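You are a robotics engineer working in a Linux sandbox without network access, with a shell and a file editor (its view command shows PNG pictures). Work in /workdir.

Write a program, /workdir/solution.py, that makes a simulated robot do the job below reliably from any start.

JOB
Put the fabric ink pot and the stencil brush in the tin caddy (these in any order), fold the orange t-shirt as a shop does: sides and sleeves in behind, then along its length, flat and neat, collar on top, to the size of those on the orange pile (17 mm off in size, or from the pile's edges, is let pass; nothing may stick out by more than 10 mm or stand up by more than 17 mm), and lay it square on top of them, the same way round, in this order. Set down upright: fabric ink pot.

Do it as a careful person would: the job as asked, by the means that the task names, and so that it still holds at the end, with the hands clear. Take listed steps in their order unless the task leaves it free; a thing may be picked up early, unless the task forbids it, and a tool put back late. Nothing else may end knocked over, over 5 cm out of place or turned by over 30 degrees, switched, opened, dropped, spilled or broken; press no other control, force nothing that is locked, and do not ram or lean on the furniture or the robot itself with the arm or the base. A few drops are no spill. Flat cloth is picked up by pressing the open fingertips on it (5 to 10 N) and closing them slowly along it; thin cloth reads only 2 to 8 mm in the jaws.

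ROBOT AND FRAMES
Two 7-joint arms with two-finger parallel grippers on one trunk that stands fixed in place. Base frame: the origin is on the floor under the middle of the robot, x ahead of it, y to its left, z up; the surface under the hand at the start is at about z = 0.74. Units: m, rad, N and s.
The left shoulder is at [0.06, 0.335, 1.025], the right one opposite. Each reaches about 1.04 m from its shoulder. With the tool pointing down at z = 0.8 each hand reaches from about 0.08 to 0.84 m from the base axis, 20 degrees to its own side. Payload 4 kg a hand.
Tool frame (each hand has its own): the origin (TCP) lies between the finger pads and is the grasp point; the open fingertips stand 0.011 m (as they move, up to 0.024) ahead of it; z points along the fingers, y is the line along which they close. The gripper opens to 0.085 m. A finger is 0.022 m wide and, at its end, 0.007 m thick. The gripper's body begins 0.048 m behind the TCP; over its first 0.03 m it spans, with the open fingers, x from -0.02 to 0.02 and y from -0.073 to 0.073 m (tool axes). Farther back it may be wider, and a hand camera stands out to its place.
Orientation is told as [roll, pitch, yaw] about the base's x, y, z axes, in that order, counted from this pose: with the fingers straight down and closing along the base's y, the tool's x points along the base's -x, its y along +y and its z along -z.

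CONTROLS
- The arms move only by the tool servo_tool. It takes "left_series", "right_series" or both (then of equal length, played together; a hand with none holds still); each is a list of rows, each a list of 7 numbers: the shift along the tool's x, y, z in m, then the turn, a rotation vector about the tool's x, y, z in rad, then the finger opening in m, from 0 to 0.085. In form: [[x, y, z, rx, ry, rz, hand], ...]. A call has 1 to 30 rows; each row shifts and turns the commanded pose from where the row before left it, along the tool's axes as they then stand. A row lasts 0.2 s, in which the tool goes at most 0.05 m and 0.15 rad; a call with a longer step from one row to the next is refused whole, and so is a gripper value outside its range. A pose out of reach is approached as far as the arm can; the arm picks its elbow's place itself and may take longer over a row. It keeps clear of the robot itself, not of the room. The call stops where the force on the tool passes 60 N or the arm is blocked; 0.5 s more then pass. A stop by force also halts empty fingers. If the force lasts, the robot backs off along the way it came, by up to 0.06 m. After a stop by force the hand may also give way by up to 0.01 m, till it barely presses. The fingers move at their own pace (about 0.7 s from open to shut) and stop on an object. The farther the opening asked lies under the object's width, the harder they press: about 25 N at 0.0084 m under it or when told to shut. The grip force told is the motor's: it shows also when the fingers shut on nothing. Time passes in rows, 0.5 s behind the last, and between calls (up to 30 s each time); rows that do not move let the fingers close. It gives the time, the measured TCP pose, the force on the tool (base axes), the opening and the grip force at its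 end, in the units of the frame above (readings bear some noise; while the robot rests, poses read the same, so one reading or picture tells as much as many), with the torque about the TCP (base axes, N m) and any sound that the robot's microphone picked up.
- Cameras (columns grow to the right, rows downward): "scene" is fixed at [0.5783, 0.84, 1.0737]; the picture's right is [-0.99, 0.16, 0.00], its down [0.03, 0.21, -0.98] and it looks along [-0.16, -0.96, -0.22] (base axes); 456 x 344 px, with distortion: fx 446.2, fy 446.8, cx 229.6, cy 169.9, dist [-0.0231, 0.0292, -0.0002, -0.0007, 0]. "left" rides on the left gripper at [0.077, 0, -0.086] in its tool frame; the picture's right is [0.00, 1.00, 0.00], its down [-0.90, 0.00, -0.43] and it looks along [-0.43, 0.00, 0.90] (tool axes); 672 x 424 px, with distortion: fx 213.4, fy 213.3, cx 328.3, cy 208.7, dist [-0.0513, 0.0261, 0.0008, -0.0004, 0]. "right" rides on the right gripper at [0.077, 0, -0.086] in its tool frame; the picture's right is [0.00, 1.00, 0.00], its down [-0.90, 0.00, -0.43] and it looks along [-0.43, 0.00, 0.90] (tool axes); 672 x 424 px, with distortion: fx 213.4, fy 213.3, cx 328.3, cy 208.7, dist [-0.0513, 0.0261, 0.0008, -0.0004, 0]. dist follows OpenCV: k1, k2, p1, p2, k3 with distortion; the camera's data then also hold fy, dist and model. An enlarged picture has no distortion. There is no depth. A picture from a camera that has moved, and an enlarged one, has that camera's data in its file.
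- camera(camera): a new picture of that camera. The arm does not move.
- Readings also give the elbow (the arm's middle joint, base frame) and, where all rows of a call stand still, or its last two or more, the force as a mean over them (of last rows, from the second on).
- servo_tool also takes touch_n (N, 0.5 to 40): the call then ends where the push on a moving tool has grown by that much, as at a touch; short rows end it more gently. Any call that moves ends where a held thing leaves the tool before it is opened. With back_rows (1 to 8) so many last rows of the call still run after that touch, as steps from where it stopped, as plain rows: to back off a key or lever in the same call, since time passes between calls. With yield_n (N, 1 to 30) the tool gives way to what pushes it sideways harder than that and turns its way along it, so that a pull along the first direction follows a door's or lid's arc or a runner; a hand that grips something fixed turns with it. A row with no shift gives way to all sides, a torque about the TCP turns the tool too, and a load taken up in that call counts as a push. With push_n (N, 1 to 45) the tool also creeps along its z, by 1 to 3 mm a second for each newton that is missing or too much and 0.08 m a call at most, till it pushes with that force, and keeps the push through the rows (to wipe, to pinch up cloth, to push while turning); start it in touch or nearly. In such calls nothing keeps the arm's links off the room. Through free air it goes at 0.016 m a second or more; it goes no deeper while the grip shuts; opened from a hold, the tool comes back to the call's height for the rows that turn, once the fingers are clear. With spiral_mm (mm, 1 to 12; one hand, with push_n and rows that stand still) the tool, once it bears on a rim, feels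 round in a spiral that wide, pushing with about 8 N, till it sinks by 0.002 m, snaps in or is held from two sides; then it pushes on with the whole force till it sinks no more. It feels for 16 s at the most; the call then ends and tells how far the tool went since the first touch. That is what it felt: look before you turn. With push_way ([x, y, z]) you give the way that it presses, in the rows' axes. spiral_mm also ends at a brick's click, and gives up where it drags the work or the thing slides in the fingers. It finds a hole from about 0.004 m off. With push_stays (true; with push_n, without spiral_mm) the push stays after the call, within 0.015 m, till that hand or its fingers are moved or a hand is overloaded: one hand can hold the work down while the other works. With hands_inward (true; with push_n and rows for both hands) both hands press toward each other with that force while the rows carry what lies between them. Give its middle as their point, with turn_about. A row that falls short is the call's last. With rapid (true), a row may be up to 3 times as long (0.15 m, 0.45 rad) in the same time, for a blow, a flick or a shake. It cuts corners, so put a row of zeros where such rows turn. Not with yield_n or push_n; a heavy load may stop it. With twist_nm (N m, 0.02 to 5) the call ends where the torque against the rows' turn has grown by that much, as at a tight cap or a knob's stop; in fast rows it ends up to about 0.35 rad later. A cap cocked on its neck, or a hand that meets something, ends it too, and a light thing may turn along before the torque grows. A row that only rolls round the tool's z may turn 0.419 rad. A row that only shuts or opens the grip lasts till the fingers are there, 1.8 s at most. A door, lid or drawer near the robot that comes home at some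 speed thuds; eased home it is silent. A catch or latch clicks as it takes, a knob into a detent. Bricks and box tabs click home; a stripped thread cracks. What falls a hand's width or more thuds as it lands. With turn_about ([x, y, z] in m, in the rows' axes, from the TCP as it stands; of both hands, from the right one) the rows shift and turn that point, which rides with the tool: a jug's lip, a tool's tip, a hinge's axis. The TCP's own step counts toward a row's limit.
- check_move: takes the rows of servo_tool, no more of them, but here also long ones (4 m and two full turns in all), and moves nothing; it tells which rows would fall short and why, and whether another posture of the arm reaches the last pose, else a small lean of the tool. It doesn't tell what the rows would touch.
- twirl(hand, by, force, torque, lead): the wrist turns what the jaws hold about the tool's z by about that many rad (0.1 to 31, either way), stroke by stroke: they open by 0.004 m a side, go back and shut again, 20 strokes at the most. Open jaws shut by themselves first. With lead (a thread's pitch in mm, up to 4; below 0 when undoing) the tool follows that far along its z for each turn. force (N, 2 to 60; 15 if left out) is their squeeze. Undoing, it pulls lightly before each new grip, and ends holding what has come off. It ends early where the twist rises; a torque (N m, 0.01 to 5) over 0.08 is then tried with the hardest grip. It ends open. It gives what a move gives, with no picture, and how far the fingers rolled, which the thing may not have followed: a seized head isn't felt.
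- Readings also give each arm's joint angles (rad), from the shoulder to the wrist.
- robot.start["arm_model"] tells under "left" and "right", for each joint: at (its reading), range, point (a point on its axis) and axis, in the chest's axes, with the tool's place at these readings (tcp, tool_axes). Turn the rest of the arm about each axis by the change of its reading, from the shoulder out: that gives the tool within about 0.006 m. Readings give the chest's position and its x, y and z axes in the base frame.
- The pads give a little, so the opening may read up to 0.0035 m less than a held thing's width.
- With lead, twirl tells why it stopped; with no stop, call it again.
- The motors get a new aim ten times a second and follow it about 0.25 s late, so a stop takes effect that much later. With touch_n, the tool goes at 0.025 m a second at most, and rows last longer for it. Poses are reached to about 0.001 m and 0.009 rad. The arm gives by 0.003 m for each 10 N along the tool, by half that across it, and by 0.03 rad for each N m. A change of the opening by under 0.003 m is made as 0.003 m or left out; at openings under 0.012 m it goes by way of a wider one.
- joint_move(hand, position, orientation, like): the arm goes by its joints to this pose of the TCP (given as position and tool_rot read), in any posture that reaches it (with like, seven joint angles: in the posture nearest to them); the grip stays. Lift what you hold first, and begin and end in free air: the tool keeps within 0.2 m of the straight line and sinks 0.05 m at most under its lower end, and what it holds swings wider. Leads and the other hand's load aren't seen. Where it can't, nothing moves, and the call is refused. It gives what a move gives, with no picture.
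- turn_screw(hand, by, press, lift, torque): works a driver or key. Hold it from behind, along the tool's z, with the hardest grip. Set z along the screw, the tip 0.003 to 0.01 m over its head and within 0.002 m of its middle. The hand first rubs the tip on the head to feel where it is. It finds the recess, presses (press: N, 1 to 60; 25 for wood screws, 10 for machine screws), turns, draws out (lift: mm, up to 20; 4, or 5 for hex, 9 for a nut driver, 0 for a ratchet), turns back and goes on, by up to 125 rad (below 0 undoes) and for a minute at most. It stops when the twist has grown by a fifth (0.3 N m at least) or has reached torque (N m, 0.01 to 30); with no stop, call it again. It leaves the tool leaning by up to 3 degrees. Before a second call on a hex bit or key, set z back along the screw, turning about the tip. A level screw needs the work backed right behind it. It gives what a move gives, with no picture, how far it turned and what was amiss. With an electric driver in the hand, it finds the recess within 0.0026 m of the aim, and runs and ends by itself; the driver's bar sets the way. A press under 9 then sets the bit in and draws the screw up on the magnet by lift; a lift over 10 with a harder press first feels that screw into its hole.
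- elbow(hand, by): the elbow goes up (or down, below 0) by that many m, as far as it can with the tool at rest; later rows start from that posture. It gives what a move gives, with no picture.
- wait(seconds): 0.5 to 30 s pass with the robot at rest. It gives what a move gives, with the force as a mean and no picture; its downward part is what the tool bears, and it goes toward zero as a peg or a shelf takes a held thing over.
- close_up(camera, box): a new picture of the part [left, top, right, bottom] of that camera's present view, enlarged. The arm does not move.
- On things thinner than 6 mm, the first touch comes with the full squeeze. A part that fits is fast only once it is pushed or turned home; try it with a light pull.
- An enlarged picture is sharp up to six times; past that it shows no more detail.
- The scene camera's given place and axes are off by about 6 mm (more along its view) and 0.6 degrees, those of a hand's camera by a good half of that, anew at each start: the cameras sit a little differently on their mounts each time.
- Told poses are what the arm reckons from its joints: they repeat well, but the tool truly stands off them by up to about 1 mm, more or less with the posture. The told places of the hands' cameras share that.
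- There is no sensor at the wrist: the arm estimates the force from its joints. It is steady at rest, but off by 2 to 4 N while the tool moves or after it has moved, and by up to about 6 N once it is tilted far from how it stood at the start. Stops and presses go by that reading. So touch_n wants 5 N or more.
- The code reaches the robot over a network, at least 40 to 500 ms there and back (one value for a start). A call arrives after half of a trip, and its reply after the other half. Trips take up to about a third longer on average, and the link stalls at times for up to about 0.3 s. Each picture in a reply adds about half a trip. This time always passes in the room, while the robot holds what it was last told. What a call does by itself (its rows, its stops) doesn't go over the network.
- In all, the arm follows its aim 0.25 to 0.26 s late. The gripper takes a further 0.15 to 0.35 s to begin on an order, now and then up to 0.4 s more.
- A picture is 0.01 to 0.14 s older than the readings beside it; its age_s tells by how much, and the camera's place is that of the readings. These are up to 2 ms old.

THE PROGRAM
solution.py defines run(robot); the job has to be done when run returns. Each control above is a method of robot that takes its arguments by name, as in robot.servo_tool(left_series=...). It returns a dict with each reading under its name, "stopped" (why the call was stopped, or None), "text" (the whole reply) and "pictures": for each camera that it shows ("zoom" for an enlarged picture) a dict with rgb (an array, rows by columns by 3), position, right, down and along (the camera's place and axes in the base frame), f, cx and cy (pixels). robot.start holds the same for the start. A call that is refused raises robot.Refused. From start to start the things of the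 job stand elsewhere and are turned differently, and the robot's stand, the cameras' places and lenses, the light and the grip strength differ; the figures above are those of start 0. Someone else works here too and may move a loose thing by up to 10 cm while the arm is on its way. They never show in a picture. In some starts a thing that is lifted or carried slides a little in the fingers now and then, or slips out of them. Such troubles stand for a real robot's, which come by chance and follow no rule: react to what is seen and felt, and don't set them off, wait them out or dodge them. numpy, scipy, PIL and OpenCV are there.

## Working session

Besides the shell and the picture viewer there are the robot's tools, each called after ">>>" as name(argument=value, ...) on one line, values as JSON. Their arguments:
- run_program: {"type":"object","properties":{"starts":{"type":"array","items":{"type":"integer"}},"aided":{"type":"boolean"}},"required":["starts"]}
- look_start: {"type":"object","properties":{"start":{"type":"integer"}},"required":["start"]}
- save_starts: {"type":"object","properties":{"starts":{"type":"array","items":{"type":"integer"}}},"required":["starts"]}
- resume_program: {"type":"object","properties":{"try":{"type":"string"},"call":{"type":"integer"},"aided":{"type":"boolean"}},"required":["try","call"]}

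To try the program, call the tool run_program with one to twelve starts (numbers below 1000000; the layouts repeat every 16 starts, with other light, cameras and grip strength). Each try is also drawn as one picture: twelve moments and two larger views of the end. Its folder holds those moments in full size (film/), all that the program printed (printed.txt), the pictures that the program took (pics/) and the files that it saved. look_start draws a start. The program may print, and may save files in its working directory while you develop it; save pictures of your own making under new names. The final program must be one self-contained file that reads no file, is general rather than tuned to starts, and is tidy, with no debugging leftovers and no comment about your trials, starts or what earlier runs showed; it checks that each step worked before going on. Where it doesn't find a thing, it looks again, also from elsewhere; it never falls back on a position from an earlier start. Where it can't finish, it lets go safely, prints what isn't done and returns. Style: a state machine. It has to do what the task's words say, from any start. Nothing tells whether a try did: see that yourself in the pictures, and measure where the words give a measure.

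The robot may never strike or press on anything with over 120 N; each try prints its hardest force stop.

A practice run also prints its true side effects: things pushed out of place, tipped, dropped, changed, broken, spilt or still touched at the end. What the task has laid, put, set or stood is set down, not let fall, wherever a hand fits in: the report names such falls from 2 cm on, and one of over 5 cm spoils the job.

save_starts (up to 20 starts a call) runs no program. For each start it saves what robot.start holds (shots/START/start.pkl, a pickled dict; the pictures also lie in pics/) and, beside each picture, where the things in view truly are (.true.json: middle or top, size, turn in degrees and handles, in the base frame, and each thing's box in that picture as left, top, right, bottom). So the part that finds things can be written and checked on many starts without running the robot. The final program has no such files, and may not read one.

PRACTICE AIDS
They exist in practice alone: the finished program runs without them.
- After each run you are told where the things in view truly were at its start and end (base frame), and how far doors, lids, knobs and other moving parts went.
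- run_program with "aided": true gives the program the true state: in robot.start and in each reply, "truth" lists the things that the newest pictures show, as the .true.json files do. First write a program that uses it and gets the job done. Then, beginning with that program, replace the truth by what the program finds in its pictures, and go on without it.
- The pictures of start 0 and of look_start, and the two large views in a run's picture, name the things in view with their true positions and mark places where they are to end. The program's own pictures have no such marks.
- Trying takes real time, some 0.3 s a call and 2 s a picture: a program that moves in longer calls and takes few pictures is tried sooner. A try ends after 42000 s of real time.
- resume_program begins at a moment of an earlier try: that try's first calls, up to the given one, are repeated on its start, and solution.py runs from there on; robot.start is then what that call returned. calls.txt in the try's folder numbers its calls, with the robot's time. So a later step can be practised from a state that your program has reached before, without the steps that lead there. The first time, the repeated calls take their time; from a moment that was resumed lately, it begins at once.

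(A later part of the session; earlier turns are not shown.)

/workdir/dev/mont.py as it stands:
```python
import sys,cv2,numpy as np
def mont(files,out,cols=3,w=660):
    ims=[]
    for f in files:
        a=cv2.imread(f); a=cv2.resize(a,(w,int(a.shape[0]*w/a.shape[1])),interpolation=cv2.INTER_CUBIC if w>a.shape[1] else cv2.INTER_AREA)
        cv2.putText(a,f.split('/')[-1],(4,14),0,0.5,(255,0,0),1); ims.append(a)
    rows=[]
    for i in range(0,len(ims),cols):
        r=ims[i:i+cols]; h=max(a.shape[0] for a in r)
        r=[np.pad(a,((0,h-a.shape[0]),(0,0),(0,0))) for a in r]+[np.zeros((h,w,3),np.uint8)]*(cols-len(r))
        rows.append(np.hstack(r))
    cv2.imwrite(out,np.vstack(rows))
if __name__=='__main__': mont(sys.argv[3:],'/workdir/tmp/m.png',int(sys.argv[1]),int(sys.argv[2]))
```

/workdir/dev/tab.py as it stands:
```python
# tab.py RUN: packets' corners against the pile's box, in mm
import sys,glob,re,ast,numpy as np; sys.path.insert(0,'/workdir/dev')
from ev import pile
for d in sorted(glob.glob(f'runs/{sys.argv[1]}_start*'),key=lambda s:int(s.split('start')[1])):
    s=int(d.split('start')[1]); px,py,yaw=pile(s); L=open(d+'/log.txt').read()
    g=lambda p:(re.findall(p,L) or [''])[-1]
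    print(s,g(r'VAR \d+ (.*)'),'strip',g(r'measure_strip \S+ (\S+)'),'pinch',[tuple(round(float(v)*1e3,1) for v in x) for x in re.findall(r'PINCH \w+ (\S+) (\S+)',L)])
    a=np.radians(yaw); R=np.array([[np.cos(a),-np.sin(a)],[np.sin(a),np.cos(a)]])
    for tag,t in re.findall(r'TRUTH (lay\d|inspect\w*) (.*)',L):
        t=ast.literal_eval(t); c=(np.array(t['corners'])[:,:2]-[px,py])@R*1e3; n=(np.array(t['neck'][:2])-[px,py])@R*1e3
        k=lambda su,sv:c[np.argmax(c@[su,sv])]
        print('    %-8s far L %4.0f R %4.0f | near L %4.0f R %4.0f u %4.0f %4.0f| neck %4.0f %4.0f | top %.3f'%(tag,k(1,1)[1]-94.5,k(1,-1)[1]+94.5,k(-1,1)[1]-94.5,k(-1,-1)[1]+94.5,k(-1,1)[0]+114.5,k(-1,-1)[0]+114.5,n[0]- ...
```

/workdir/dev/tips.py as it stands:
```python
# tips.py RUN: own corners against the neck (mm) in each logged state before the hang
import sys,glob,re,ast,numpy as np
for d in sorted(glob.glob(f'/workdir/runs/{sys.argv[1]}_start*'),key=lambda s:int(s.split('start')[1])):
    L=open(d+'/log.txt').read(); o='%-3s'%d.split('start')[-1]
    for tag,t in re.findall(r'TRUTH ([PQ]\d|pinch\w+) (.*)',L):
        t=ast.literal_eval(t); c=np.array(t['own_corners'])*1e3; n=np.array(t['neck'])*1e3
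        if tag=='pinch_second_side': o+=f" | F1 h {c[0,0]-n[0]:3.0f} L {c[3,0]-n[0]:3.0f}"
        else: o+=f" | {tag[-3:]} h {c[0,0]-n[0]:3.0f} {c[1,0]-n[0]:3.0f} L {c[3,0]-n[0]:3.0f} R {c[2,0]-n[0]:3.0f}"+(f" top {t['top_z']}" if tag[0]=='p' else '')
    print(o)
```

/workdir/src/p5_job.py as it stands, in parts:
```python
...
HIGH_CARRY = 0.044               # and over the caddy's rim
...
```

>>> run_program(starts=[0,1,2,4,5,6,8,10,11,13,14,15], aided=true)

```text
start 0: the program ran to its end; ended at 271 s after 105 calls; force stops 0; side effects: none; picture: runs/020_start0/film.png
truly, at the start (base frame, m): fabric ink pot middle [0.51, -0.214, 0.766], turned -98.0 degrees; tin caddy top [0.735, -0.365, 0.743], turned -90.0 degrees; stencil brush middle [0.545, 0.254, 0.787], turned -113.0 degrees; orange t-shirt middle [0.646, -0.005, 0.742], its own corners (two of the hem, then the upper outer ends) [[0.415, 0.161, 0.742], [0.415, -0.172, 0.742], [0.761, -0.258, 0.743], [0.761, 0.247, 0.743]], the middle of its top edge [0.849, -0.005, 0.742], 100% lying open; folded orange t-shirt middle [0.536, -0.36, 0.771], turned -89.0 degrees; folded orange t-shirt middle [0.535, -0.368, 0.75], turned -91.0 degrees; tin caddy middle [0.735, -0.365, 0.755], turned -90.0 degrees
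truly, at the end (base frame, m): fabric ink pot middle [0.756, -0.398, 0.77], turned 171.0 degrees; tin caddy top [0.735, -0.365, 0.743], turned -90.0 degrees; stencil brush middle [0.76, -0.327, 0.791], turned -164.0 degrees; orange t-shirt middle [0.526, -0.362, 0.797], its own corners (two of the hem, then the upper outer ends) [[0.613, -0.328, 0.79], [0.593, -0.405, 0.787], [0.597, -0.339, 0.802], [0.56, -0.347, 0.789]], the middle of its top edge [0.643, -0.358, 0.798], 29% lying open; folded orange t-shirt middle [0.536, -0.36, 0.771], turned -89.0 degrees; folded orange t-shirt middle [0.535, -0.368, 0.75], turned -91.0 degrees; tin caddy middle [0.735, -0.365, 0.755], turned -90.0 degrees
The job is done.

start 1: the program ran to its end; ended at 283 s after 105 calls; force stops 0; side effects: none; picture: runs/020_start1/film.png
truly, at the start (base frame, m): fabric ink pot middle [0.573, -0.209, 0.766], turned -89.0 degrees; tin caddy top [0.735, -0.365, 0.743], turned -90.0 degrees; stencil brush middle [0.595, 0.273, 0.787], turned -57.0 degrees; orange t-shirt middle [0.646, -0.005, 0.742], its own corners (two of the hem, then the upper outer ends) [[0.415, 0.161, 0.742], [0.415, -0.172, 0.742], [0.761, -0.258, 0.743], [0.761, 0.247, 0.743]], the middle of its top edge [0.849, -0.005, 0.742], 100% lying open; folded orange t-shirt middle [0.536, -0.36, 0.771], turned -89.0 degrees; folded orange t-shirt middle [0.535, -0.368, 0.75], turned -91.0 degrees; checked napkin middle [0.607, 0.469, 0.76], its own corners [[0.706, 0.527, 0.741], [0.653, 0.406, 0.741], [0.652, 0.416, 0.756], [0.493, 0.545, 0.741]], 28% lying open; tin caddy middle [0.735, -0.365, 0.755], turned -90.0 degrees
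truly, at the end (base frame, m): fabric ink pot middle [0.756, -0.394, 0.77], turned 180.0 degrees; tin caddy top [0.735, -0.365, 0.743], turned -90.0 degrees; stencil brush middle [0.759, -0.324, 0.791], turned -105.0 degrees; orange t-shirt middle [0.525, -0.361, 0.795], its own corners (two of the hem, then the upper outer ends) [[0.606, -0.314, 0.788], [0.582, -0.391, 0.789], [0.598, -0.331, 0.795], [0.574, -0.354, 0.794]], the middle of its top edge [0.645, -0.365, 0.783], 32% lying open; folded orange t-shirt middle [0.536, -0.36, 0.771], turned -89.0 degrees; folded orange t-shirt middle [0.535, -0.368, 0.75], turned -91.0 degrees; tin caddy middle [0.735, -0.365, 0.755], turned -90.0 degrees
The job is done.

start 2: the program ran to its end; ended at 282 s after 105 calls; force stops 0; side effects: none; picture: runs/020_start2/film.png
truly, at the start (base frame, m): fabric ink pot middle [0.564, -0.206, 0.766], turned -87.0 degrees; tin caddy top [0.735, -0.365, 0.743], turned -90.0 degrees; stencil brush middle [0.5, 0.181, 0.787], turned -96.0 degrees; orange t-shirt middle [0.646, -0.005, 0.742], its own corners (two of the hem, then the upper outer ends) [[0.415, 0.162, 0.742], [0.415, -0.171, 0.742], [0.761, -0.257, 0.743], [0.761, 0.247, 0.743]], the middle of its top edge [0.849, -0.005, 0.742], 100% lying open; folded orange t-shirt middle [0.536, -0.36, 0.771], turned -89.0 degrees; folded orange t-shirt middle [0.535, -0.368, 0.75], turned -91.0 degrees; tin caddy middle [0.735, -0.365, 0.755], turned -90.0 degrees
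truly, at the end (base frame, m): fabric ink pot middle [0.755, -0.398, 0.77], turned -179.0 degrees; tin caddy top [0.735, -0.365, 0.743], turned -90.0 degrees; stencil brush middle [0.759, -0.328, 0.791], turned -146.0 degrees; orange t-shirt middle [0.529, -0.361, 0.796], its own corners (two of the hem, then the upper outer ends) [[0.621, -0.265, 0.794], [0.599, -0.377, 0.79], [0.604, -0.335, 0.795], [0.569, -0.341, 0.796]], the middle of its top edge [0.644, -0.364, 0.783], 30% lying open; folded orange t-shirt middle [0.536, -0.36, 0.771], turned -89.0 degrees; folded orange t-shirt middle [0.535, -0.368, 0.75], turned -91.0 degrees; tin caddy middle [0.735, -0.365, 0.755], turned -90.0 degrees
The job is done.

start 4: the program ran to its end; ended at 264 s after 105 calls; force stops 0; side effects: none; picture: runs/020_start4/film.png
truly, at the start (base frame, m): fabric ink pot middle [0.505, -0.214, 0.766], turned -80.0 degrees; tin caddy top [0.735, -0.365, 0.743], turned -90.0 degrees; stencil brush middle [0.465, 0.197, 0.787], turned -119.0 degrees; orange t-shirt middle [0.646, -0.005, 0.742], its own corners (two of the hem, then the upper outer ends) [[0.415, 0.161, 0.742], [0.415, -0.172, 0.742], [0.761, -0.258, 0.743], [0.761, 0.247, 0.743]], the middle of its top edge [0.849, -0.005, 0.742], 100% lying open; folded orange t-shirt middle [0.536, -0.36, 0.771], turned -89.0 degrees; folded orange t-shirt middle [0.535, -0.368, 0.75], turned -91.0 degrees; tin caddy middle [0.735, -0.365, 0.755], turned -90.0 degrees
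truly, at the end (base frame, m): fabric ink pot middle [0.754, -0.397, 0.77], turned -172.0 degrees; tin caddy top [0.735, -0.365, 0.743], turned -90.0 degrees; stencil brush middle [0.76, -0.327, 0.791], turned -172.0 degrees; orange t-shirt middle [0.528, -0.361, 0.796], its own corners (two of the hem, then the upper outer ends) [[0.616, -0.311, 0.788], [0.596, -0.402, 0.791], [0.582, -0.346, 0.793], [0.57, -0.354, 0.789]], the middle of its top edge [0.643, -0.358, 0.783], 31% lying open; folded orange t-shirt middle [0.536, -0.36, 0.771], turned -89.0 degrees; folded orange t-shirt middle [0.535, -0.368, 0.75], turned -91.0 degrees; tin caddy middle [0.735, -0.365, 0.755], turned -90.0 degrees
The job is done.

start 5: the program ran to its end; ended at 268 s after 109 calls; force stops 0; side effects: none; picture: runs/020_start5/film.png
truly, at the start (base frame, m): fabric ink pot middle [0.499, -0.257, 0.766], turned -91.0 degrees; tin caddy top [0.735, -0.415, 0.743], turned -90.0 degrees; stencil brush middle [0.542, 0.18, 0.787], turned -120.0 degrees; orange t-shirt middle [0.646, -0.055, 0.742], its own corners (two of the hem, then the upper outer ends) [[0.415, 0.111, 0.742], [0.415, -0.222, 0.742], [0.761, -0.308, 0.743], [0.761, 0.197, 0.743]], the middle of its top edge [0.849, -0.055, 0.742], 100% lying open; folded orange t-shirt middle [0.536, -0.41, 0.771], turned -89.0 degrees; folded orange t-shirt middle [0.535, -0.418, 0.75], turned -91.0 degrees; tin caddy middle [0.735, -0.415, 0.755], turned -90.0 degrees
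truly, at the end (base frame, m): fabric ink pot middle [0.758, -0.447, 0.77], turned 178.0 degrees; tin caddy top [0.735, -0.415, 0.743], turned -90.0 degrees; stencil brush middle [0.761, -0.374, 0.791], turned -167.0 degrees; orange t-shirt middle [0.521, -0.407, 0.797], its own corners (two of the hem, then the upper outer ends) [[0.607, -0.329, 0.791], [0.603, -0.452, 0.79], [0.587, -0.387, 0.803], [0.576, -0.391, 0.795]], the middle of its top edge [0.632, -0.392, 0.783], 30% lying open; folded orange t-shirt middle [0.536, -0.41, 0.771], turned -89.0 degrees; folded orange t-shirt middle [0.535, -0.418, 0.75], turned -91.0 degrees; tin caddy middle [0.735, -0.415, 0.755], turned -90.0 degrees
inspect: the t-shirt stands out over the pile
Not done: lay it square on the pile.

start 6: the program ran to its end; ended at 311 s after 109 calls; force stops 0; side effects: none; picture: runs/020_start6/film.png
truly, at the start (base frame, m): fabric ink pot middle [0.48, -0.205, 0.766], turned -82.0 degrees; tin caddy top [0.735, -0.365, 0.743], turned -90.0 degrees; stencil brush middle [0.587, 0.258, 0.787], turned -116.0 degrees; orange t-shirt middle [0.646, -0.005, 0.742], its own corners (two of the hem, then the upper outer ends) [[0.415, 0.162, 0.742], [0.415, -0.171, 0.742], [0.761, -0.257, 0.743], [0.761, 0.247, 0.743]], the middle of its top edge [0.849, -0.005, 0.742], 100% lying open; folded orange t-shirt middle [0.536, -0.36, 0.771], turned -89.0 degrees; folded orange t-shirt middle [0.535, -0.368, 0.75], turned -91.0 degrees; tin caddy middle [0.735, -0.365, 0.755], turned -90.0 degrees; checked napkin middle [0.607, 0.469, 0.76], its own corners [[0.706, 0.527, 0.741], [0.652, 0.406, 0.741], [0.652, 0.416, 0.756], [0.493, 0.545, 0.741]], 28%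 lying open
truly, at the end (base frame, m): fabric ink pot middle [0.755, -0.399, 0.77], turned -173.0 degrees; tin caddy top [0.735, -0.365, 0.743], turned -90.0 degrees; stencil brush middle [0.757, -0.327, 0.791], turned -165.0 degrees; orange t-shirt middle [0.521, -0.359, 0.795], its own corners (two of the hem, then the upper outer ends) [[0.61, -0.293, 0.79], [0.6, -0.411, 0.79], [0.595, -0.328, 0.795], [0.562, -0.359, 0.789]], the middle of its top edge [0.638, -0.352, 0.783], 31% lying open; folded orange t-shirt middle [0.536, -0.36, 0.771], turned -89.0 degrees; folded orange t-shirt middle [0.535, -0.368, 0.75], turned -91.0 degrees; tin caddy middle [0.735, -0.365, 0.755], turned -90.0 degrees; checked napkin middle [0.607, 0.469, 0.76], its own corners [[0.706, 0.527, 0.741], [0.652, 0.406, 0.741], [0.652, 0.416, 0.756], [0.493, 0.545, 0.741]], 28% lying open
inspect: the t-shirt stands out over the pile
Not done: lay it square on the pile.

start 8: the program ran to its end; ended at 280 s after 107 calls; force stops 0; side effects: none; picture: runs/020_start8/film.png
truly, at the start (base frame, m): fabric ink pot middle [0.526, -0.217, 0.766], turned -81.0 degrees; tin caddy top [0.735, -0.365, 0.743], turned -90.0 degrees; stencil brush middle [0.608, 0.306, 0.752], turned 137.0 degrees; orange t-shirt middle [0.646, -0.005, 0.742], its own corners (two of the hem, then the upper outer ends) [[0.415, 0.161, 0.742], [0.415, -0.172, 0.742], [0.761, -0.258, 0.743], [0.761, 0.247, 0.743]], the middle of its top edge [0.849, -0.005, 0.742], 100% lying open; folded orange t-shirt middle [0.53, -0.359, 0.771], turned -90.0 degrees; folded orange t-shirt middle [0.528, -0.368, 0.75], turned -93.0 degrees; tin caddy middle [0.735, -0.365, 0.755],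 turned -90.0 degrees
truly, at the end (base frame, m): fabric ink pot middle [0.759, -0.403, 0.77], turned -171.0 degrees; tin caddy top [0.735, -0.365, 0.743], turned -90.0 degrees; stencil brush middle [0.734, -0.331, 0.756], turned -52.0 degrees; orange t-shirt middle [0.537, -0.001, 0.747], its own corners (two of the hem, then the upper outer ends) [[0.5, -0.23, 0.742], [0.565, -0.227, 0.741], [0.482, 0.126, 0.746], [0.598, 0.096, 0.741]], the middle of its top edge [0.531, 0.197, 0.742], 51% lying open; checked napkin middle [0.607, 0.469, 0.76], its own corners [[0.706, 0.527, 0.741], [0.653, 0.406, 0.741], [0.652, 0.416, 0.756], [0.493, 0.545, 0.741]], 28% lying open; folded orange t-shirt middle [0.53, -0.359, 0.771], turned -90.0 degrees; folded orange t-shirt middle [0.528, -0.368, 0.75], turned -93.0 degrees
pinch_middle: the sides are not folded in neatly
Not done: fold the t-shirt; lay it square on the pile.

start 10: the program ran to its end; ended at 303 s after 109 calls; force stops 0; side effects: none; picture: runs/020_start10/film.png
truly, at the start (base frame, m): fabric ink pot middle [0.493, -0.269, 0.766], turned -91.0 degrees; tin caddy top [0.735, -0.415, 0.743], turned -90.0 degrees; stencil brush middle [0.478, 0.168, 0.787], turned -58.0 degrees; orange t-shirt middle [0.646, -0.055, 0.742], its own corners (two of the hem, then the upper outer ends) [[0.415, 0.112, 0.742], [0.415, -0.221, 0.742], [0.761, -0.307, 0.743], [0.761, 0.197, 0.743]], the middle of its top edge [0.849, -0.055, 0.742], 100% lying open; folded orange t-shirt middle [0.536, -0.41, 0.771], turned -89.0 degrees; folded orange t-shirt middle [0.535, -0.418, 0.75], turned -91.0 degrees; tin caddy middle [0.735, -0.415, 0.755], turned -90.0 degrees
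truly, at the end (base frame, m): fabric ink pot middle [0.754, -0.45, 0.77], turned 178.0 degrees; tin caddy top [0.735, -0.415, 0.743], turned -90.0 degrees; stencil brush middle [0.76, -0.38, 0.791], turned -108.0 degrees; orange t-shirt middle [0.518, -0.411, 0.798], its own corners (two of the hem, then the upper outer ends) [[0.581, -0.361, 0.786], [0.588, -0.42, 0.792], [0.58, -0.386, 0.793], [0.571, -0.415, 0.793]], the middle of its top edge [0.625, -0.397, 0.783], 28% lying open; folded orange t-shirt middle [0.536, -0.41, 0.771], turned -89.0 degrees; folded orange t-shirt middle [0.535, -0.418, 0.75], turned -91.0 degrees; tin caddy middle [0.735, -0.415, 0.755], turned -90.0 degrees; checked napkin middle [0.607, 0.419, 0.76], its own corners [[0.706, 0.477, 0.741], [0.652, 0.356, 0.741], [0.652, 0.366, 0.756], [0.493, 0.495, 0.741]], 28% lying open
inspect: the t-shirt stands out over the pile
Not done: lay it square on the pile.

start 11: the program ran to its end; ended at 257 s after 106 calls; force stops 0; side effects: none; picture: runs/020_start11/film.png
truly, at the start (base frame, m): fabric ink pot middle [0.54, -0.206, 0.766], turned -71.0 degrees; tin caddy top [0.735, -0.365, 0.743], turned -90.0 degrees; stencil brush middle [0.565, 0.238, 0.787], turned -105.0 degrees; orange t-shirt middle [0.646, -0.005, 0.742], its own corners (two of the hem, then the upper outer ends) [[0.415, 0.161, 0.742], [0.415, -0.172, 0.742], [0.761, -0.258, 0.743], [0.761, 0.247, 0.743]], the middle of its top edge [0.849, -0.005, 0.742], 100% lying open; folded orange t-shirt middle [0.536, -0.36, 0.771], turned -89.0 degrees; folded orange t-shirt middle [0.535, -0.368, 0.75], turned -91.0 degrees; tin caddy middle [0.735, -0.365, 0.755], turned -90.0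 degrees; checked napkin middle [0.607, 0.469, 0.76], its own corners [[0.706, 0.527, 0.741], [0.653, 0.406, 0.741], [0.652, 0.416, 0.756], [0.493, 0.545, 0.741]], 28% lying open
truly, at the end (base frame, m): fabric ink pot middle [0.754, -0.395, 0.77], turned -163.0 degrees; tin caddy top [0.735, -0.365, 0.743], turned -90.0 degrees; stencil brush middle [0.758, -0.329, 0.791], turned -153.0 degrees; orange t-shirt middle [0.528, -0.362, 0.793], its own corners (two of the hem, then the upper outer ends) [[0.618, -0.279, 0.793], [0.609, -0.427, 0.787], [0.58, -0.341, 0.798], [0.591, -0.346, 0.79]], the middle of its top edge [0.644, -0.38, 0.783], 33% lying open; folded orange t-shirt middle [0.536, -0.36, 0.771], turned -89.0 degrees; folded orange t-shirt middle [0.535, -0.368, 0.75], turned -91.0 degrees; tin caddy middle [0.735, -0.365, 0.755], turned -90.0 degrees; checked napkin middle [0.607, 0.469, 0.76], its own corners [[0.706, 0.527, 0.741], [0.653, 0.406, 0.741], [0.652, 0.416, 0.756], [0.493, 0.545, 0.741]], 28% lying open
inspect: the t-shirt stands out over the pile
Not done: lay it square on the pile.

start 13: the program ran to its end; ended at 243 s after 106 calls; force stops 0; side effects: none; picture: runs/020_start13/film.png
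truly, at the start (base frame, m): fabric ink pot middle [0.578, -0.208, 0.766], turned -85.0 degrees; tin caddy top [0.785, -0.365, 0.743], turned -90.0 degrees; stencil brush middle [0.535, 0.266, 0.752], turned -17.0 degrees; orange t-shirt middle [0.696, -0.005, 0.742], its own corners (two of the hem, then the upper outer ends) [[0.465, 0.162, 0.742], [0.465, -0.171, 0.742], [0.811, -0.257, 0.743], [0.811, 0.247, 0.743]], the middle of its top edge [0.899, -0.005, 0.742], 100% lying open; folded orange t-shirt middle [0.586, -0.36, 0.771], turned -89.0 degrees; folded orange t-shirt middle [0.585, -0.368, 0.75], turned -91.0 degrees; checked napkin middle [0.657, 0.469, 0.76], its own corners [[0.756, 0.527, 0.741], [0.702, 0.406, 0.741], [0.702, 0.416, 0.756], [0.543, 0.545, 0.741]], 28% lying open
truly, at the end (base frame, m): fabric ink pot middle [0.803, -0.405, 0.77], turned -179.0 degrees; tin caddy top [0.785, -0.365, 0.743], turned -90.0 degrees; stencil brush middle [0.785, -0.332, 0.756], turned -52.0 degrees; orange t-shirt middle [0.543, -0.005, 0.752], its own corners (two of the hem, then the upper outer ends) [[0.514, -0.236, 0.742], [0.56, -0.228, 0.75], [0.548, 0.119, 0.746], [0.617, 0.1, 0.741]], the middle of its top edge [0.575, 0.192, 0.742], 33% lying open; folded orange t-shirt middle [0.586, -0.36, 0.771], turned -89.0 degrees; folded orange t-shirt middle [0.585, -0.368, 0.75], turned -91.0 degrees; tin caddy middle [0.785, -0.365, 0.755], turned -90.0 degrees; checked napkin middle [0.657, 0.469, 0.76], its own corners [[0.756, 0.527, 0.741], [0.702, 0.406, 0.741], [0.702, 0.416, 0.756], [0.543, 0.545, 0.741]], 28% lying open
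fold_second_side: a hand did not get where it was sent
let_go: a hand did not get where it was sent
Not done: fold the t-shirt; lay it square on the pile.

start 14: the program ran to its end; ended at 210 s after 125 calls; force stops 0; side effects: print caddy was pushed out of place; picture: runs/020_start14/film.png
truly, at the start (base frame, m): fabric ink pot middle [0.481, -0.212, 0.766], turned -94.0 degrees; tin caddy top [0.735, -0.365, 0.743], turned -90.0 degrees; stencil brush middle [0.523, 0.214, 0.752], turned 153.0 degrees; orange t-shirt middle [0.646, -0.005, 0.742], its own corners (two of the hem, then the upper outer ends) [[0.415, 0.161, 0.742], [0.415, -0.172, 0.742], [0.761, -0.258, 0.743], [0.761, 0.247, 0.743]], the middle of its top edge [0.849, -0.005, 0.742], 100% lying open; folded orange t-shirt middle [0.536, -0.36, 0.771], turned -89.0 degrees; folded orange t-shirt middle [0.535, -0.368, 0.75], turned -91.0 degrees; tin caddy middle [0.735, -0.365, 0.755], turned -90.0 degrees
truly, at the end (base frame, m): fabric ink pot middle [0.725, -0.388, 0.77], turned -56.0 degrees; tin caddy top [0.757, -0.423, 0.743], turned -90.0 degrees; stencil brush middle [0.523, 0.214, 0.752], turned 153.0 degrees; orange t-shirt middle [0.646, -0.005, 0.742], its own corners (two of the hem, then the upper outer ends) [[0.415, 0.161, 0.742], [0.415, -0.172, 0.742], [0.759, -0.257, 0.742], [0.761, 0.247, 0.743]], the middle of its top edge [0.849, -0.005, 0.742], 100% lying open; folded orange t-shirt middle [0.536, -0.36, 0.771], turned -89.0 degrees; folded orange t-shirt middle [0.535, -0.368, 0.75], turned -91.0 degrees
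carry_to_caddy: stopped in row 10 (right hand): the held thing left the tool; the commanded pose is now the measured one
locate: the fabric ink pot is not found
locate: the fabric ink pot is not found
locate: the fabric ink pot is not found
locate: the fabric ink pot is not found
locate: the fabric ink pot is not found
locate: the fabric ink pot is not found
locate: the fabric ink pot is not found
Not done: put the fabric ink pot in the caddy; put the stencil brush in the caddy; fold the t-shirt; lay it square on the pile.

start 15: the program ran to its end; ended at 348 s after 123 calls; force stops 0; side effects: none; picture: runs/020_start15/film.png
truly, at the start (base frame, m): fabric ink pot middle [0.513, -0.206, 0.766], turned -102.0 degrees; tin caddy top [0.735, -0.365, 0.743], turned -90.0 degrees; stencil brush middle [0.615, 0.241, 0.752], turned -26.0 degrees; orange t-shirt middle [0.646, -0.005, 0.742], its own corners (two of the hem, then the upper outer ends) [[0.415, 0.162, 0.742], [0.415, -0.171, 0.742], [0.761, -0.257, 0.743], [0.761, 0.247, 0.743]], the middle of its top edge [0.849, -0.005, 0.742], 100% lying open; folded orange t-shirt middle [0.536, -0.36, 0.771], turned -89.0 degrees; folded orange t-shirt middle [0.535, -0.368, 0.75], turned -91.0 degrees; tin caddy middle [0.735, -0.365, 0.755], turned -90.0 degrees
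truly, at the end (base frame, m): fabric ink pot middle [0.755, -0.401, 0.77], turned 164.0 degrees; tin caddy top [0.735, -0.365, 0.743], turned -90.0 degrees; stencil brush middle [0.736, -0.329, 0.756], turned -52.0 degrees; orange t-shirt middle [0.532, -0.36, 0.797], its own corners (two of the hem, then the upper outer ends) [[0.611, -0.298, 0.789], [0.614, -0.413, 0.786], [0.606, -0.339, 0.799], [0.572, -0.348, 0.784]], the middle of its top edge [0.653, -0.36, 0.78], 30% lying open; folded orange t-shirt middle [0.536, -0.36, 0.771], turned -89.0 degrees; folded orange t-shirt middle [0.535, -0.368, 0.75], turned -91.0 degrees; tin caddy middle [0.735, -0.365, 0.755], turned -90.0 degrees
inspect: the t-shirt stands out over the pile
Not done: lay it square on the pile.
```

```bash
cd /workdir; python3 dev/tips.py 020; python3 dev/tab.py 020; grep -n -A45 "STATE take" runs/020_start14/log.txt | cut -c1-190 | head -60; grep -A14 "STATE fold_second" runs/020_start13/log.txt | cut -c1-220
```

```text
0   | F1 h -35 L  52 | Q1 h -35  66 L  54 R -26 | Q2 h -37  69 L  58 R -30 | Q3 h -30  72 L  65 R -25 | dle h -30  72 L  65 R -25 top 0.762
1   | F1 h -53 L  39 | Q2 h -68  31 L  21 R -51 | Q1 h -57  30 L  33 R -50 | Q0 h -56  31 L  35 R -50 | dle h -56  30 L  35 R -50 top 0.761
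2   | F1 h -58 L  42 | Q0 h -71  35 L  38 R -51 | Q1 h -67  34 L  55 R -52 | Q2 h -71  34 L  59 R -53 | dle h -70  35 L  60 R -52 top 0.762
4   | F1 h -53 L  46 | Q3 h -69  42 L  30 R -45 | Q0 h -59  34 L  41 R -45 | Q1 h -61  29 L  48 R -47 | dle h -59  30 L  50 R -46 top 0.76
5   | F1 h -45 L  45 | Q2 h -70  61 L  30 R -48 | Q3 h -64  66 L  37 R -47 | Q0 h -56  59 L  45 R -46 | dle h -55  58 L  46 R -45 top 0.765
6   | F1 h -48 L  22 | Q1 h -57  56 L  19 R -42 | Q2 h -65  47 L  14 R -41 | Q3 h -61  49 L  22 R -43 | dle h -61  48 L  22 R -43 top 0.763
8   | F1 h -45 L  38 | Q3 h -52  40 L  30 R -45 | Q2 h -46  34 L  45 R -49 | Q1 h -31  34 L  67 R -49 | dle h -31  34 L  67 R -49 top 0.766
10  | F1 h -53 L  37 | Q0 h -62  34 L  29 R -44 | Q3 h -69  33 L  28 R -45 | Q2 h -53  30 L  51 R -48 | dle h -53  30 L  51 R -48 top 0.761
11  | F1 h -47 L  43 | Q0 h -61  49 L  31 R -45 | Q1 h -59  51 L  34 R -42 | Q2 h -74  53 L  28 R -44 | dle h -75  52 L  27 R -45 top 0.761
13  | F1 h -58 L  40 | Q1 h -61  42 L  41 R -28 | Q0 h -61  40 L  44 R -31
14 
15  | F1 h -48 L  38 | Q2 h -63  52 L  47 R -47 | Q3 h -54  53 L  60 R -49 | Q0 h -44  53 L  73 R -44 | dle h -44  52 L  73 R -44 top 0.765
0  strip 0.4332x0.1906 pinch [(5.0, 4.0), (4.3, 4.7), (6.1, 6.5)]
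    inspect  far L  -20 R   -4 | near L    0 R    8 u   12    2| neck   -7    0 | top 0.830
1  strip 0.4355x0.1861 pinch [(4.1, 4.1), (4.4, 4.4), (6.5, 7.1)]
    inspect  far L   13 R  -10 | near L   -5 R   -3 u    3    8| neck   -6   -7 | top 0.815
2  strip 0.4363x0.1859 pinch [(5.3, 3.6), (4.8, 4.8), (4.8, 7.7)]
    inspect  far L    9 R   -9 | near L   -8 R    5 u    8    8| neck   -7   -6 | top 0.820
4  strip 0.4354x0.1923 pinch [(4.4, 4.0), (6.8, 4.8), (6.8, 7.3)]
    inspect  far L    2 R  -12 | near L    5 R    3 u   16    5| neck   -7    0 | top 0.821
5  strip 0.4363x0.1895 pinch [(4.8, 3.6), (4.4, 4.0), (7.2, 7.6)]
    inspect  far L   11 R   11 | near L  -18 R   -1 u    1    6| neck  -18   16 | top 0.827
6  strip 0.4391x0.1949 pinch [(4.4, 4.0), (5.2, 3.6), (8.0, 6.0)]
    inspect  far L   18 R   -8 | near L   -5 R    0 u    2   11| neck  -12    6 | top 0.818
8  strip 0.4350x0.1721 pinch [(4.8, 5.4), (3.7, 3.7)]
10  strip 0.4368x0.1874 pinch [(3.2, 3.6), (4.9, 4.0), (6.8, 6.5)]
    inspect  far L   16 R    2 | near L  -15 R   -1 u   -4    9| neck  -25   11 | top 0.824
11  strip 0.4327x0.2048 pinch [(4.4, 4.0), (4.0, 4.8), (4.8, 8.4)]
    inspect  far L   18 R  -25 | near L   10 R   -2 u   15   -2| neck   -7  -22 | top 0.818
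13  strip  pinch [(4.3, 5.5), (4.3, 5.1)]
14  strip  pinch []
15  strip 0.4336x0.1798 pinch [(3.7, 3.3), (4.1, 3.7), (5.6, 4.8)]
    inspect  far L   -6 R   -6 | near L   -8 R   13 u   12    8| neck    2   -2 | top 0.819
50:STATE take call=25 real=52
51-    TAKE fabric ink pot (0.4824,-0.2135,0.0) up=True Grip(hand='right', turn=np.float64(91.19451351130171), lean=15) ([0.481, -0.212, 0.766], -94.0)
52-  [26] t=65.6 servo_tool   
53-       r [ 0.4822 -0.2286  0.8314] F [0.0, -1.1, 2.3] w 0.0752 el [ 0.29 -0.23  1.36] q [ 0.4  0.6  0.6  1.9 -0.8  0.9  2.2]
54-  [27] t=68.8 servo_tool  {'touch_n': 10} 
55-       r [ 0.4819 -0.2135  0.7777] F [1.4, -1.4, 1.1] w 0.0752 el [ 0.32 -0.22  1.34] q [ 0.4  0.7  0.5  1.9 -0.9  0.8  2.3]
56-  [28] t=71.7 servo_tool   
57-       r [ 0.4823 -0.213   0.7782] F [0.2, -1.6, 2.7] w 0.0472 el [ 0.32 -0.22  1.34] q [ 0.4  0.7  0.5  1.9 -0.9  0.8  2.3]
58-STATE carry_to_caddy call=28 real=58
59-  [29] t=75.9 servo_tool   
60-       r [ 0.6756 -0.2068  0.8228] F [-0.5, -0.1, -0.9] w 0.0476 el [ 0.33 -0.1   1.25] q [ 0.7  1.   1.   1.5 -1.   0.9  0.5]
61-  [30] t=75.9 camera right  
62-    = find_caddy (0.7370,-0.3619,1.5) 0.1200x0.1700 top 0.770
63-  [31] t=79.7 servo_tool   stopped in row 10 (right hand): the held thing left the tool; the commanded pose is now the measured
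64-       r [ 0.7561 -0.3962  0.8215] F [-0.3, -0.7, 1.5] w 0.036 el [ 0.42 -0.24  1.22] q [ 0.3  1.1  0.9  1.1 -1.   1.1  0.7]
65-  [32] t=81.5 wait   
66-  [33] t=83.3 servo_tool   
67-       r [ 0.7561 -0.3962  0.8215] F [-0.3, -0.5, 1.4] w 0.048 el [ 0.42 -0.24  1.22] q [ 0.3  1.1  0.9  1.1 -1.   1.1  0.7]
68-  [34] t=85.6 servo_tool   
69-       r [ 0.7273 -0.397   0.9273] F [-0.7, -0.2, 2.0] w 0.048 el [ 0.38 -0.23  1.27] q [ 0.3  0.9  1.   1.2 -0.9  1.2  0.6]
70-STATE locate call=34 real=88
71-  [35] t=89.6 joint_move   
72-       r [ 0.5236 -0.1695  1.1701] F [1.1, -0.6, -0.4] w 0.048 el [ 0.17 -0.29  1.43] q [ 0.4  0.3  0.   1.1  0.1  1.5 -0.4]
73-  [36] t=92.5 joint_move   
74-       l [0.5238 0.2197 1.17  ] F [0.2, 1.0, 0.7] w 0.0853 el [0.16 0.3  1.43] q [ 0.3  0.2  0.   1.2  0.   1.5 -0.3]
75-  [37] t=92.5 camera left  
76-  [38] t=92.5 camera right  
77-    = find_thing None
78-  [39] t=95.5 joint_move   
79-       l [0.4886 0.3202 1.1698] F [-0.4, 0.0, -0.8] w 0.0853 el [0.11 0.33 1.44] q [ 0.1  0.1  0.1  1.4 -0.   1.5 -0. ]
80-  [40] t=97.4 joint_move   
81-       r [ 0.5693 -0.0997  1.17  ] F [0.2, -0.8, 2.9] w 0.048 el [ 0.24 -0.24  1.4 ] q [ 0.5  0.5  0.   0.8  0.1  1.6 -0.5]
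82-  [41] t=97.4 camera left  
83-  [42] t=97.4 camera right  
84-    = find_thing None
85-  [43] t=100.7 joint_move   
86-       l [0.5688 0.1396 1.1699] F [0.7, 0.7, 0.0] w 0.0853 el [0.23 0.26 1.41] q [ 0.4  0.4  0.   0.9  0.1  1.6 -0.4]
87-  [44] t=103.0 joint_move   
88-       r [ 0.4887 -0.2601  1.1707] F [1.4, -0.4, 0.3] w 0.048 el [ 0.12 -0.32  1.44] q [ 0.2  0.1  0.1  1.3  0.   1.5 -0.2]
89-  [45] t=103.0 camera left  
90-  [46] t=103.0 camera right  
91-    = find_thing None
92-  [47] t=106.1 wait   
93-STATE locate call=47 real=107
94-  [48] t=107.9 joint_move   
95-       r [ 0.5237 -0.1699  1.1699] F [0.1, -1.8, 1.1] w 0.048 el [ 0.17 -0.29  1.43] q [ 0.4  0.3 -0.   1.1  0.1  1.5 -0.4]
STATE fold_second_side call=91 real=848
  [92] t=217.6 servo_tool   
       l [0.5139 0.1705 0.9233] F [-2.4, -0.1, -1.3] w 0.0039 el [0.42 0.3  1.25] q [ 0.1  1.  -0.4  0.8  0.1  1.9  1.2]
       r [ 0.5056 -0.2053  0.9225] F [1.4, -0.8, -1.7] w 0.0031 el [ 0.41 -0.34  1.26] q [-0.   1.  -0.5  0.9  0.2  1.9  1.1]
  [93] t=217.6 close_up scene  
  [94] t=218.8 servo_tool   
       l [0.53   0.1705 0.9081] F [-0.8, 0.2, -1.3] w 0.0039 el [0.43 0.29 1.23] q [ 0.1  1.1 -0.4  0.8  0.1  1.9  1.2]
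       r [ 0.5217 -0.2062  0.9092] F [1.9, -0.6, -1.6] w 0.0031 el [ 0.42 -0.34  1.24] q [-0.   1.  -0.5  0.9  0.2  1.9  1.1]
  [95] t=218.8 close_up scene  
  [96] t=221.2 servo_tool   
       l [0.641  0.1673 0.8055] F [-2.0, 0.1, -0.7] w 0.0039 el [0.47 0.25 1.09] q [ 0.2  1.4 -0.3  0.2  0.2  2.   1.3]
       r [ 0.6331 -0.2079  0.8052] F [1.2, -1.8, -2.0] w 0.0031 el [ 0.47 -0.3   1.13] q [ 0.1  1.3 -0.5  0.4  0.3  1.8  1.3]
  [97] t=221.2 close_up scene  
  [98] t=222.8 servo_tool   
       l [0.6715 0.1672 0.7795] F [-1.2, 1.2, -0.8] w 0.0039 el [0.46 0.28 1.16] q [ 0.1  1.2 -0.4  0.6  0.3  1.5  1.2]
```

View /workdir/runs/020_start14/film.png

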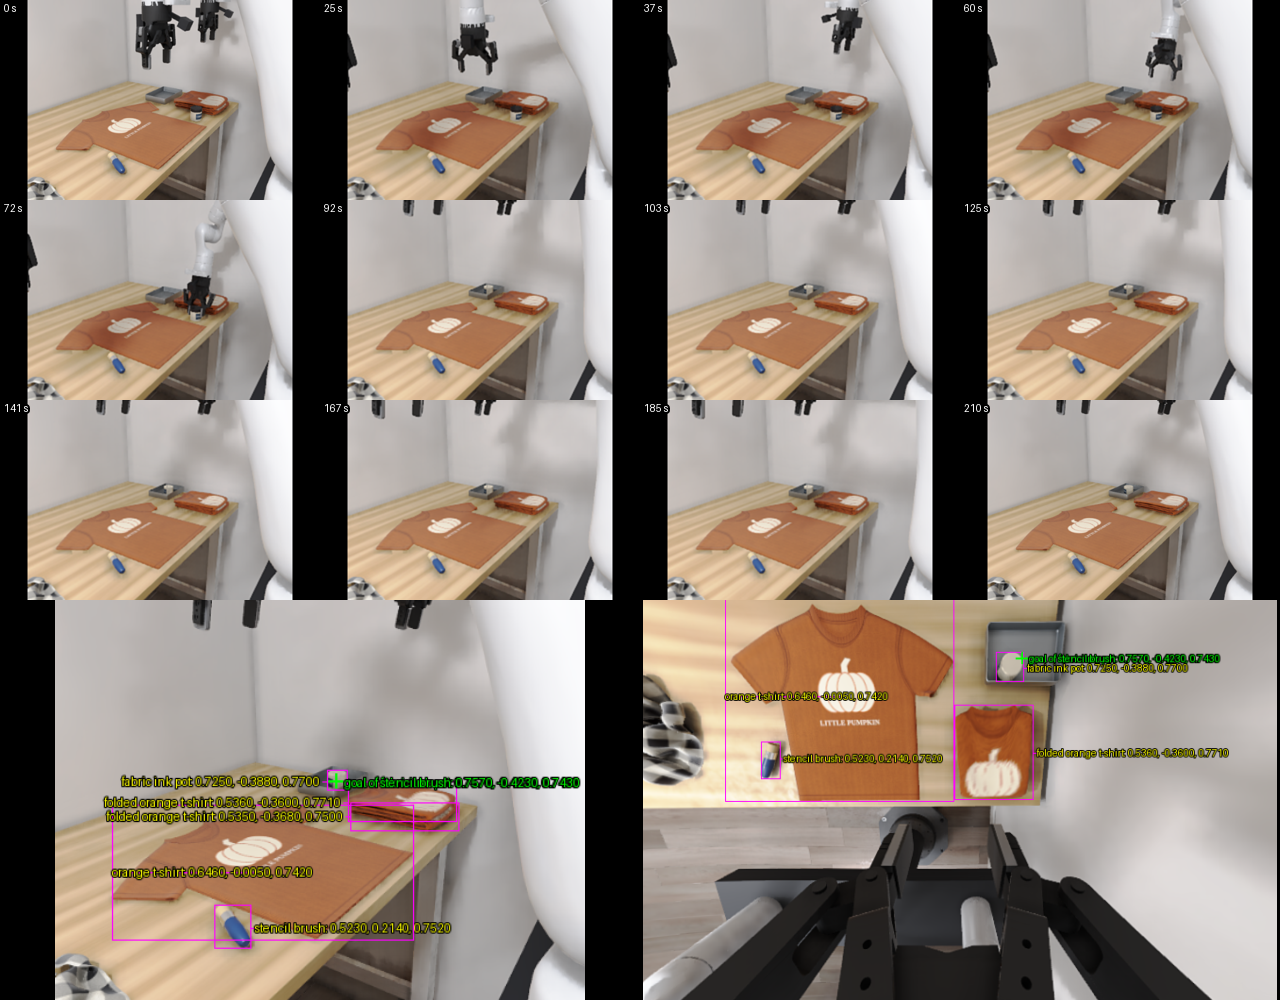

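```bash
cd /workdir; ls runs/020_start14/pics | grep png | sed -n '10,16p' | tr '\n' ' '; for s in 0 1 2; do grep -A3 "STATE carry_to_caddy" runs/020_start$s/log.txt | head -4 | tail -2 | cut -c1-100; done; sed -n 28,40p runs/020_start14/calls.txt | cut -c1-200; python3 dev/mont.py 3 660 $(ls runs/020_start14/pics/*_right.png | sed -n '11p') $(ls runs/020_start0/pics/*_right.png | sed -n '11p') $(ls runs/020_start1/pics/*_right.png | sed -n '11p'); ls runs/020_start14/film
```

```text
020_right.png 025_left.png 026_right.png 031_right.png 033_right.png 040_right.png 050_left.png        r [ 0.6743 -0.2077  0.8225] F [0.5, 0.7, -2.3] w 0.0468 el [ 0.33 -0.1   1.26] q [ 0.7  1.   
  [30] t=72.7 camera right  
       r [ 0.6667 -0.2036  0.8225] F [0.2, -0.7, -1.1] w 0.0473 el [ 0.32 -0.11  1.27] q [ 0.7  0.9 
  [30] t=74.8 camera right  
       r [ 0.6813 -0.205   0.8214] F [2.5, -1.9, -3.3] w 0.0476 el [ 0.34 -0.11  1.26] q [ 0.7  1.  
  [30] t=73.3 camera right  
28 71.7 s servo_tool
29 75.9 s servo_tool
30 76.3 s camera
31 79.7 s servo_tool
32 81.5 s wait
33 83.3 s servo_tool
34 85.6 s servo_tool
35 89.6 s joint_move
36 92.5 s joint_move
37 92.8 s camera
38 93.3 s camera
39 95.5 s joint_move
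40 97.4 s joint_move
00_0s.png
01_25s.png
02_37s.png
03_60s.png
04_72s.png
05_92s.png
06_103s.png
07_125s.png
08_141s.png
09_167s.png
10_185s.png
11_210s.png
```

View /workdir/tmp/m.png

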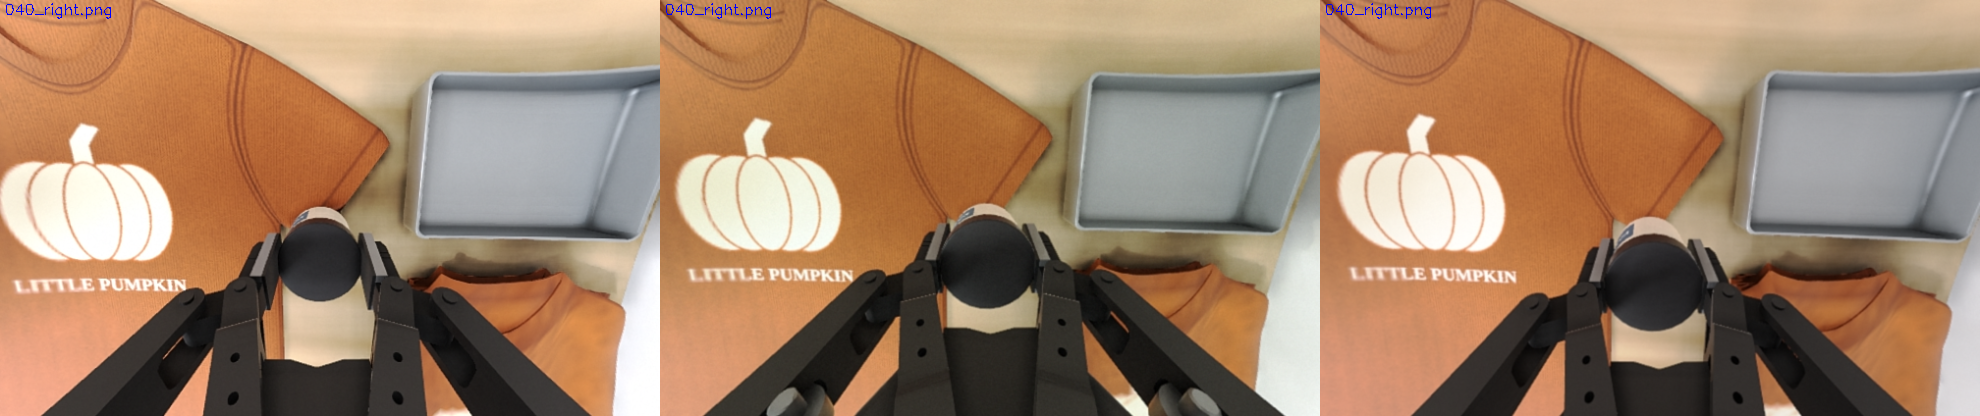

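```bash
cd /workdir
python3 - <<'E'
import glob,re,numpy as np
for d in sorted(glob.glob('/workdir/runs/020_start*')+glob.glob('/workdir/runs/015_start*')):
    L=open(d+'/log.txt').read(); o='%-12s'%d.split('/')[-1]
    if 'STATE release' not in L: continue
    def P(seg,k):
        m=re.findall(r'([lr]) \[(.*?)\] F \[(.*?)\] w (\S+)',seg); l=[x for x in m if x[0]=='l'][k]; r=[x for x in m if x[0]=='r'][k]
        return (np.array(l[1].split(),float)-np.array(r[1].split(),float))*1e3,float(l[3])*1e3,float(r[3])*1e3
    seg=lambda a,b:L[L.index('STATE '+a):L.index('STATE '+b)]
    for s,k in((seg('pinch_middle','hang_over'),-2),(seg('pinch_middle','hang_over'),-1),(seg('hang_over','lay_on'),-1),(seg('lay_on','release'),-1)):
        p,a,b=P(s,k); o+=' | %5.1f %5.1f %5.1f w %.1f %.1f'%(*p,a,b)
    print(o)
E
python3 dev/ev.py 020 1 0 1 2 4 5 6 10 11
```

```text
015_start0   | -117.5   0.9  -0.5 w 60.5 60.1 | -110.6  -0.5  -0.5 w 6.8 8.3 |  -0.1  80.0   1.1 w 6.1 7.6 |  -1.8 116.3   0.5 w 6.1 7.6
015_start1   | -115.9   0.2  -0.5 w 60.9 59.8 | -106.9  -1.7  -3.2 w 6.5 8.2 |   3.1  79.2  -3.7 w 4.8 6.8 |  -4.0 118.4   0.3 w 4.8 6.8
015_start10  | -118.5   4.6  -7.1 w 66.1 60.5 | -117.3   1.9   1.3 w 7.9 5.2 |   7.6  80.1  -2.8 w 7.2 5.2 |   5.8 120.4   1.4 w 7.2 5.2
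015_start13  | -117.8   0.5   0.4 w 60.5 60.5 | -109.7  -2.9  -1.1 w 5.9 5.9 |   3.9  80.2  -2.3 w 4.7 5.5 |  -2.6 118.2   1.2 w 4.7 5.5
015_start3   | -118.2   0.1   0.3 w 60.0 60.5 | -109.4   0.2  -1.1 w 7.2 8.0 |   4.2  78.3  -1.9 w 6.1 6.4 |  -2.7 117.7  -0.3 w 6.1 6.1
015_start5   | -117.4   1.5   0.2 w 60.4 60.4 | -108.2  -2.0  -0.1 w 7.2 6.4 |   5.0  80.6  -4.9 w 6.4 5.2 |  -1.4 118.1  -0.3 w 6.4 5.2
015_start8   | -118.9   2.0  -8.7 w 66.0 60.5 | -117.2  -1.2   0.7 w 8.5 6.1 |   4.8  81.2  -6.1 w 7.1 6.1 |   0.0 116.8   1.7 w 7.1 6.1
015_start9   | -115.8   0.3   5.3 w 60.5 66.6 | -106.3  -2.4   0.4 w 7.0 7.0 |   3.8  79.8  -4.4 w 6.4 6.7 |  -0.2 118.4   0.2 w 6.4 6.7
020_start0   | -118.0  -2.1   0.1 w 60.1 60.5 | -111.9  -4.2  -0.7 w 6.1 6.5 |   2.7  80.0  -1.0 w 5.0 6.1 |  -0.4 117.2   0.6 w 5.0 6.1
020_start1   | -117.2   0.0  -0.5 w 59.8 60.5 | -109.0  -3.5  -2.4 w 6.5 7.1 |   1.2  80.9  -2.9 w 5.4 6.8 |  -2.8 116.4   0.2 w 5.4 6.8
020_start10  | -117.9   4.2  -5.0 w 66.4 60.5 | -115.6   1.9  -1.1 w 6.8 6.5 |   1.8  78.9  -0.3 w 6.5 5.6 |  -0.1 116.8   0.8 w 6.5 5.2
020_start11  | -117.6   1.7  -0.4 w 60.4 60.0 | -108.9  -2.9  -1.8 w 4.8 8.4 |   3.7  81.7  -1.1 w 4.4 7.2 |  -0.8 116.1   0.0 w 4.4 7.2
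020_start15  | -117.3   2.5   0.6 w 60.3 60.3 | -110.6   0.7  -1.2 w 5.6 4.8 |   1.1  79.2   0.2 w 5.2 4.4 |  -1.9 117.2   0.0 w 5.2 4.4
020_start2   | -117.4   3.8   0.4 w 60.4 60.4 | -110.5   0.7  -1.7 w 4.8 7.7 |   7.1  79.1  -3.8 w 4.4 6.5 |  -1.7 117.8   0.4 w 4.4 6.5
020_start4   | -119.0   3.5  -0.9 w 60.1 60.5 | -112.7   0.8  -0.6 w 6.8 7.3 |   3.4  79.3  -1.6 w 5.9 6.4 |  -1.9 116.9   1.0 w 5.9 6.4
020_start5   | -118.5   0.0  -7.1 w 66.4 60.4 | -115.3  -2.8  -0.5 w 7.2 7.6 |   5.2  80.8  -4.4 w 6.4 6.8 |  -1.9 116.6  -0.8 w 6.4 6.8
020_start6   | -117.1   2.4  -5.4 w 66.4 60.4 | -116.3  -0.1  -0.6 w 8.0 6.0 |   2.2  81.6   3.2 w 7.6 6.0 |   0.5 116.7  -1.1 w 7.6 5.2
```

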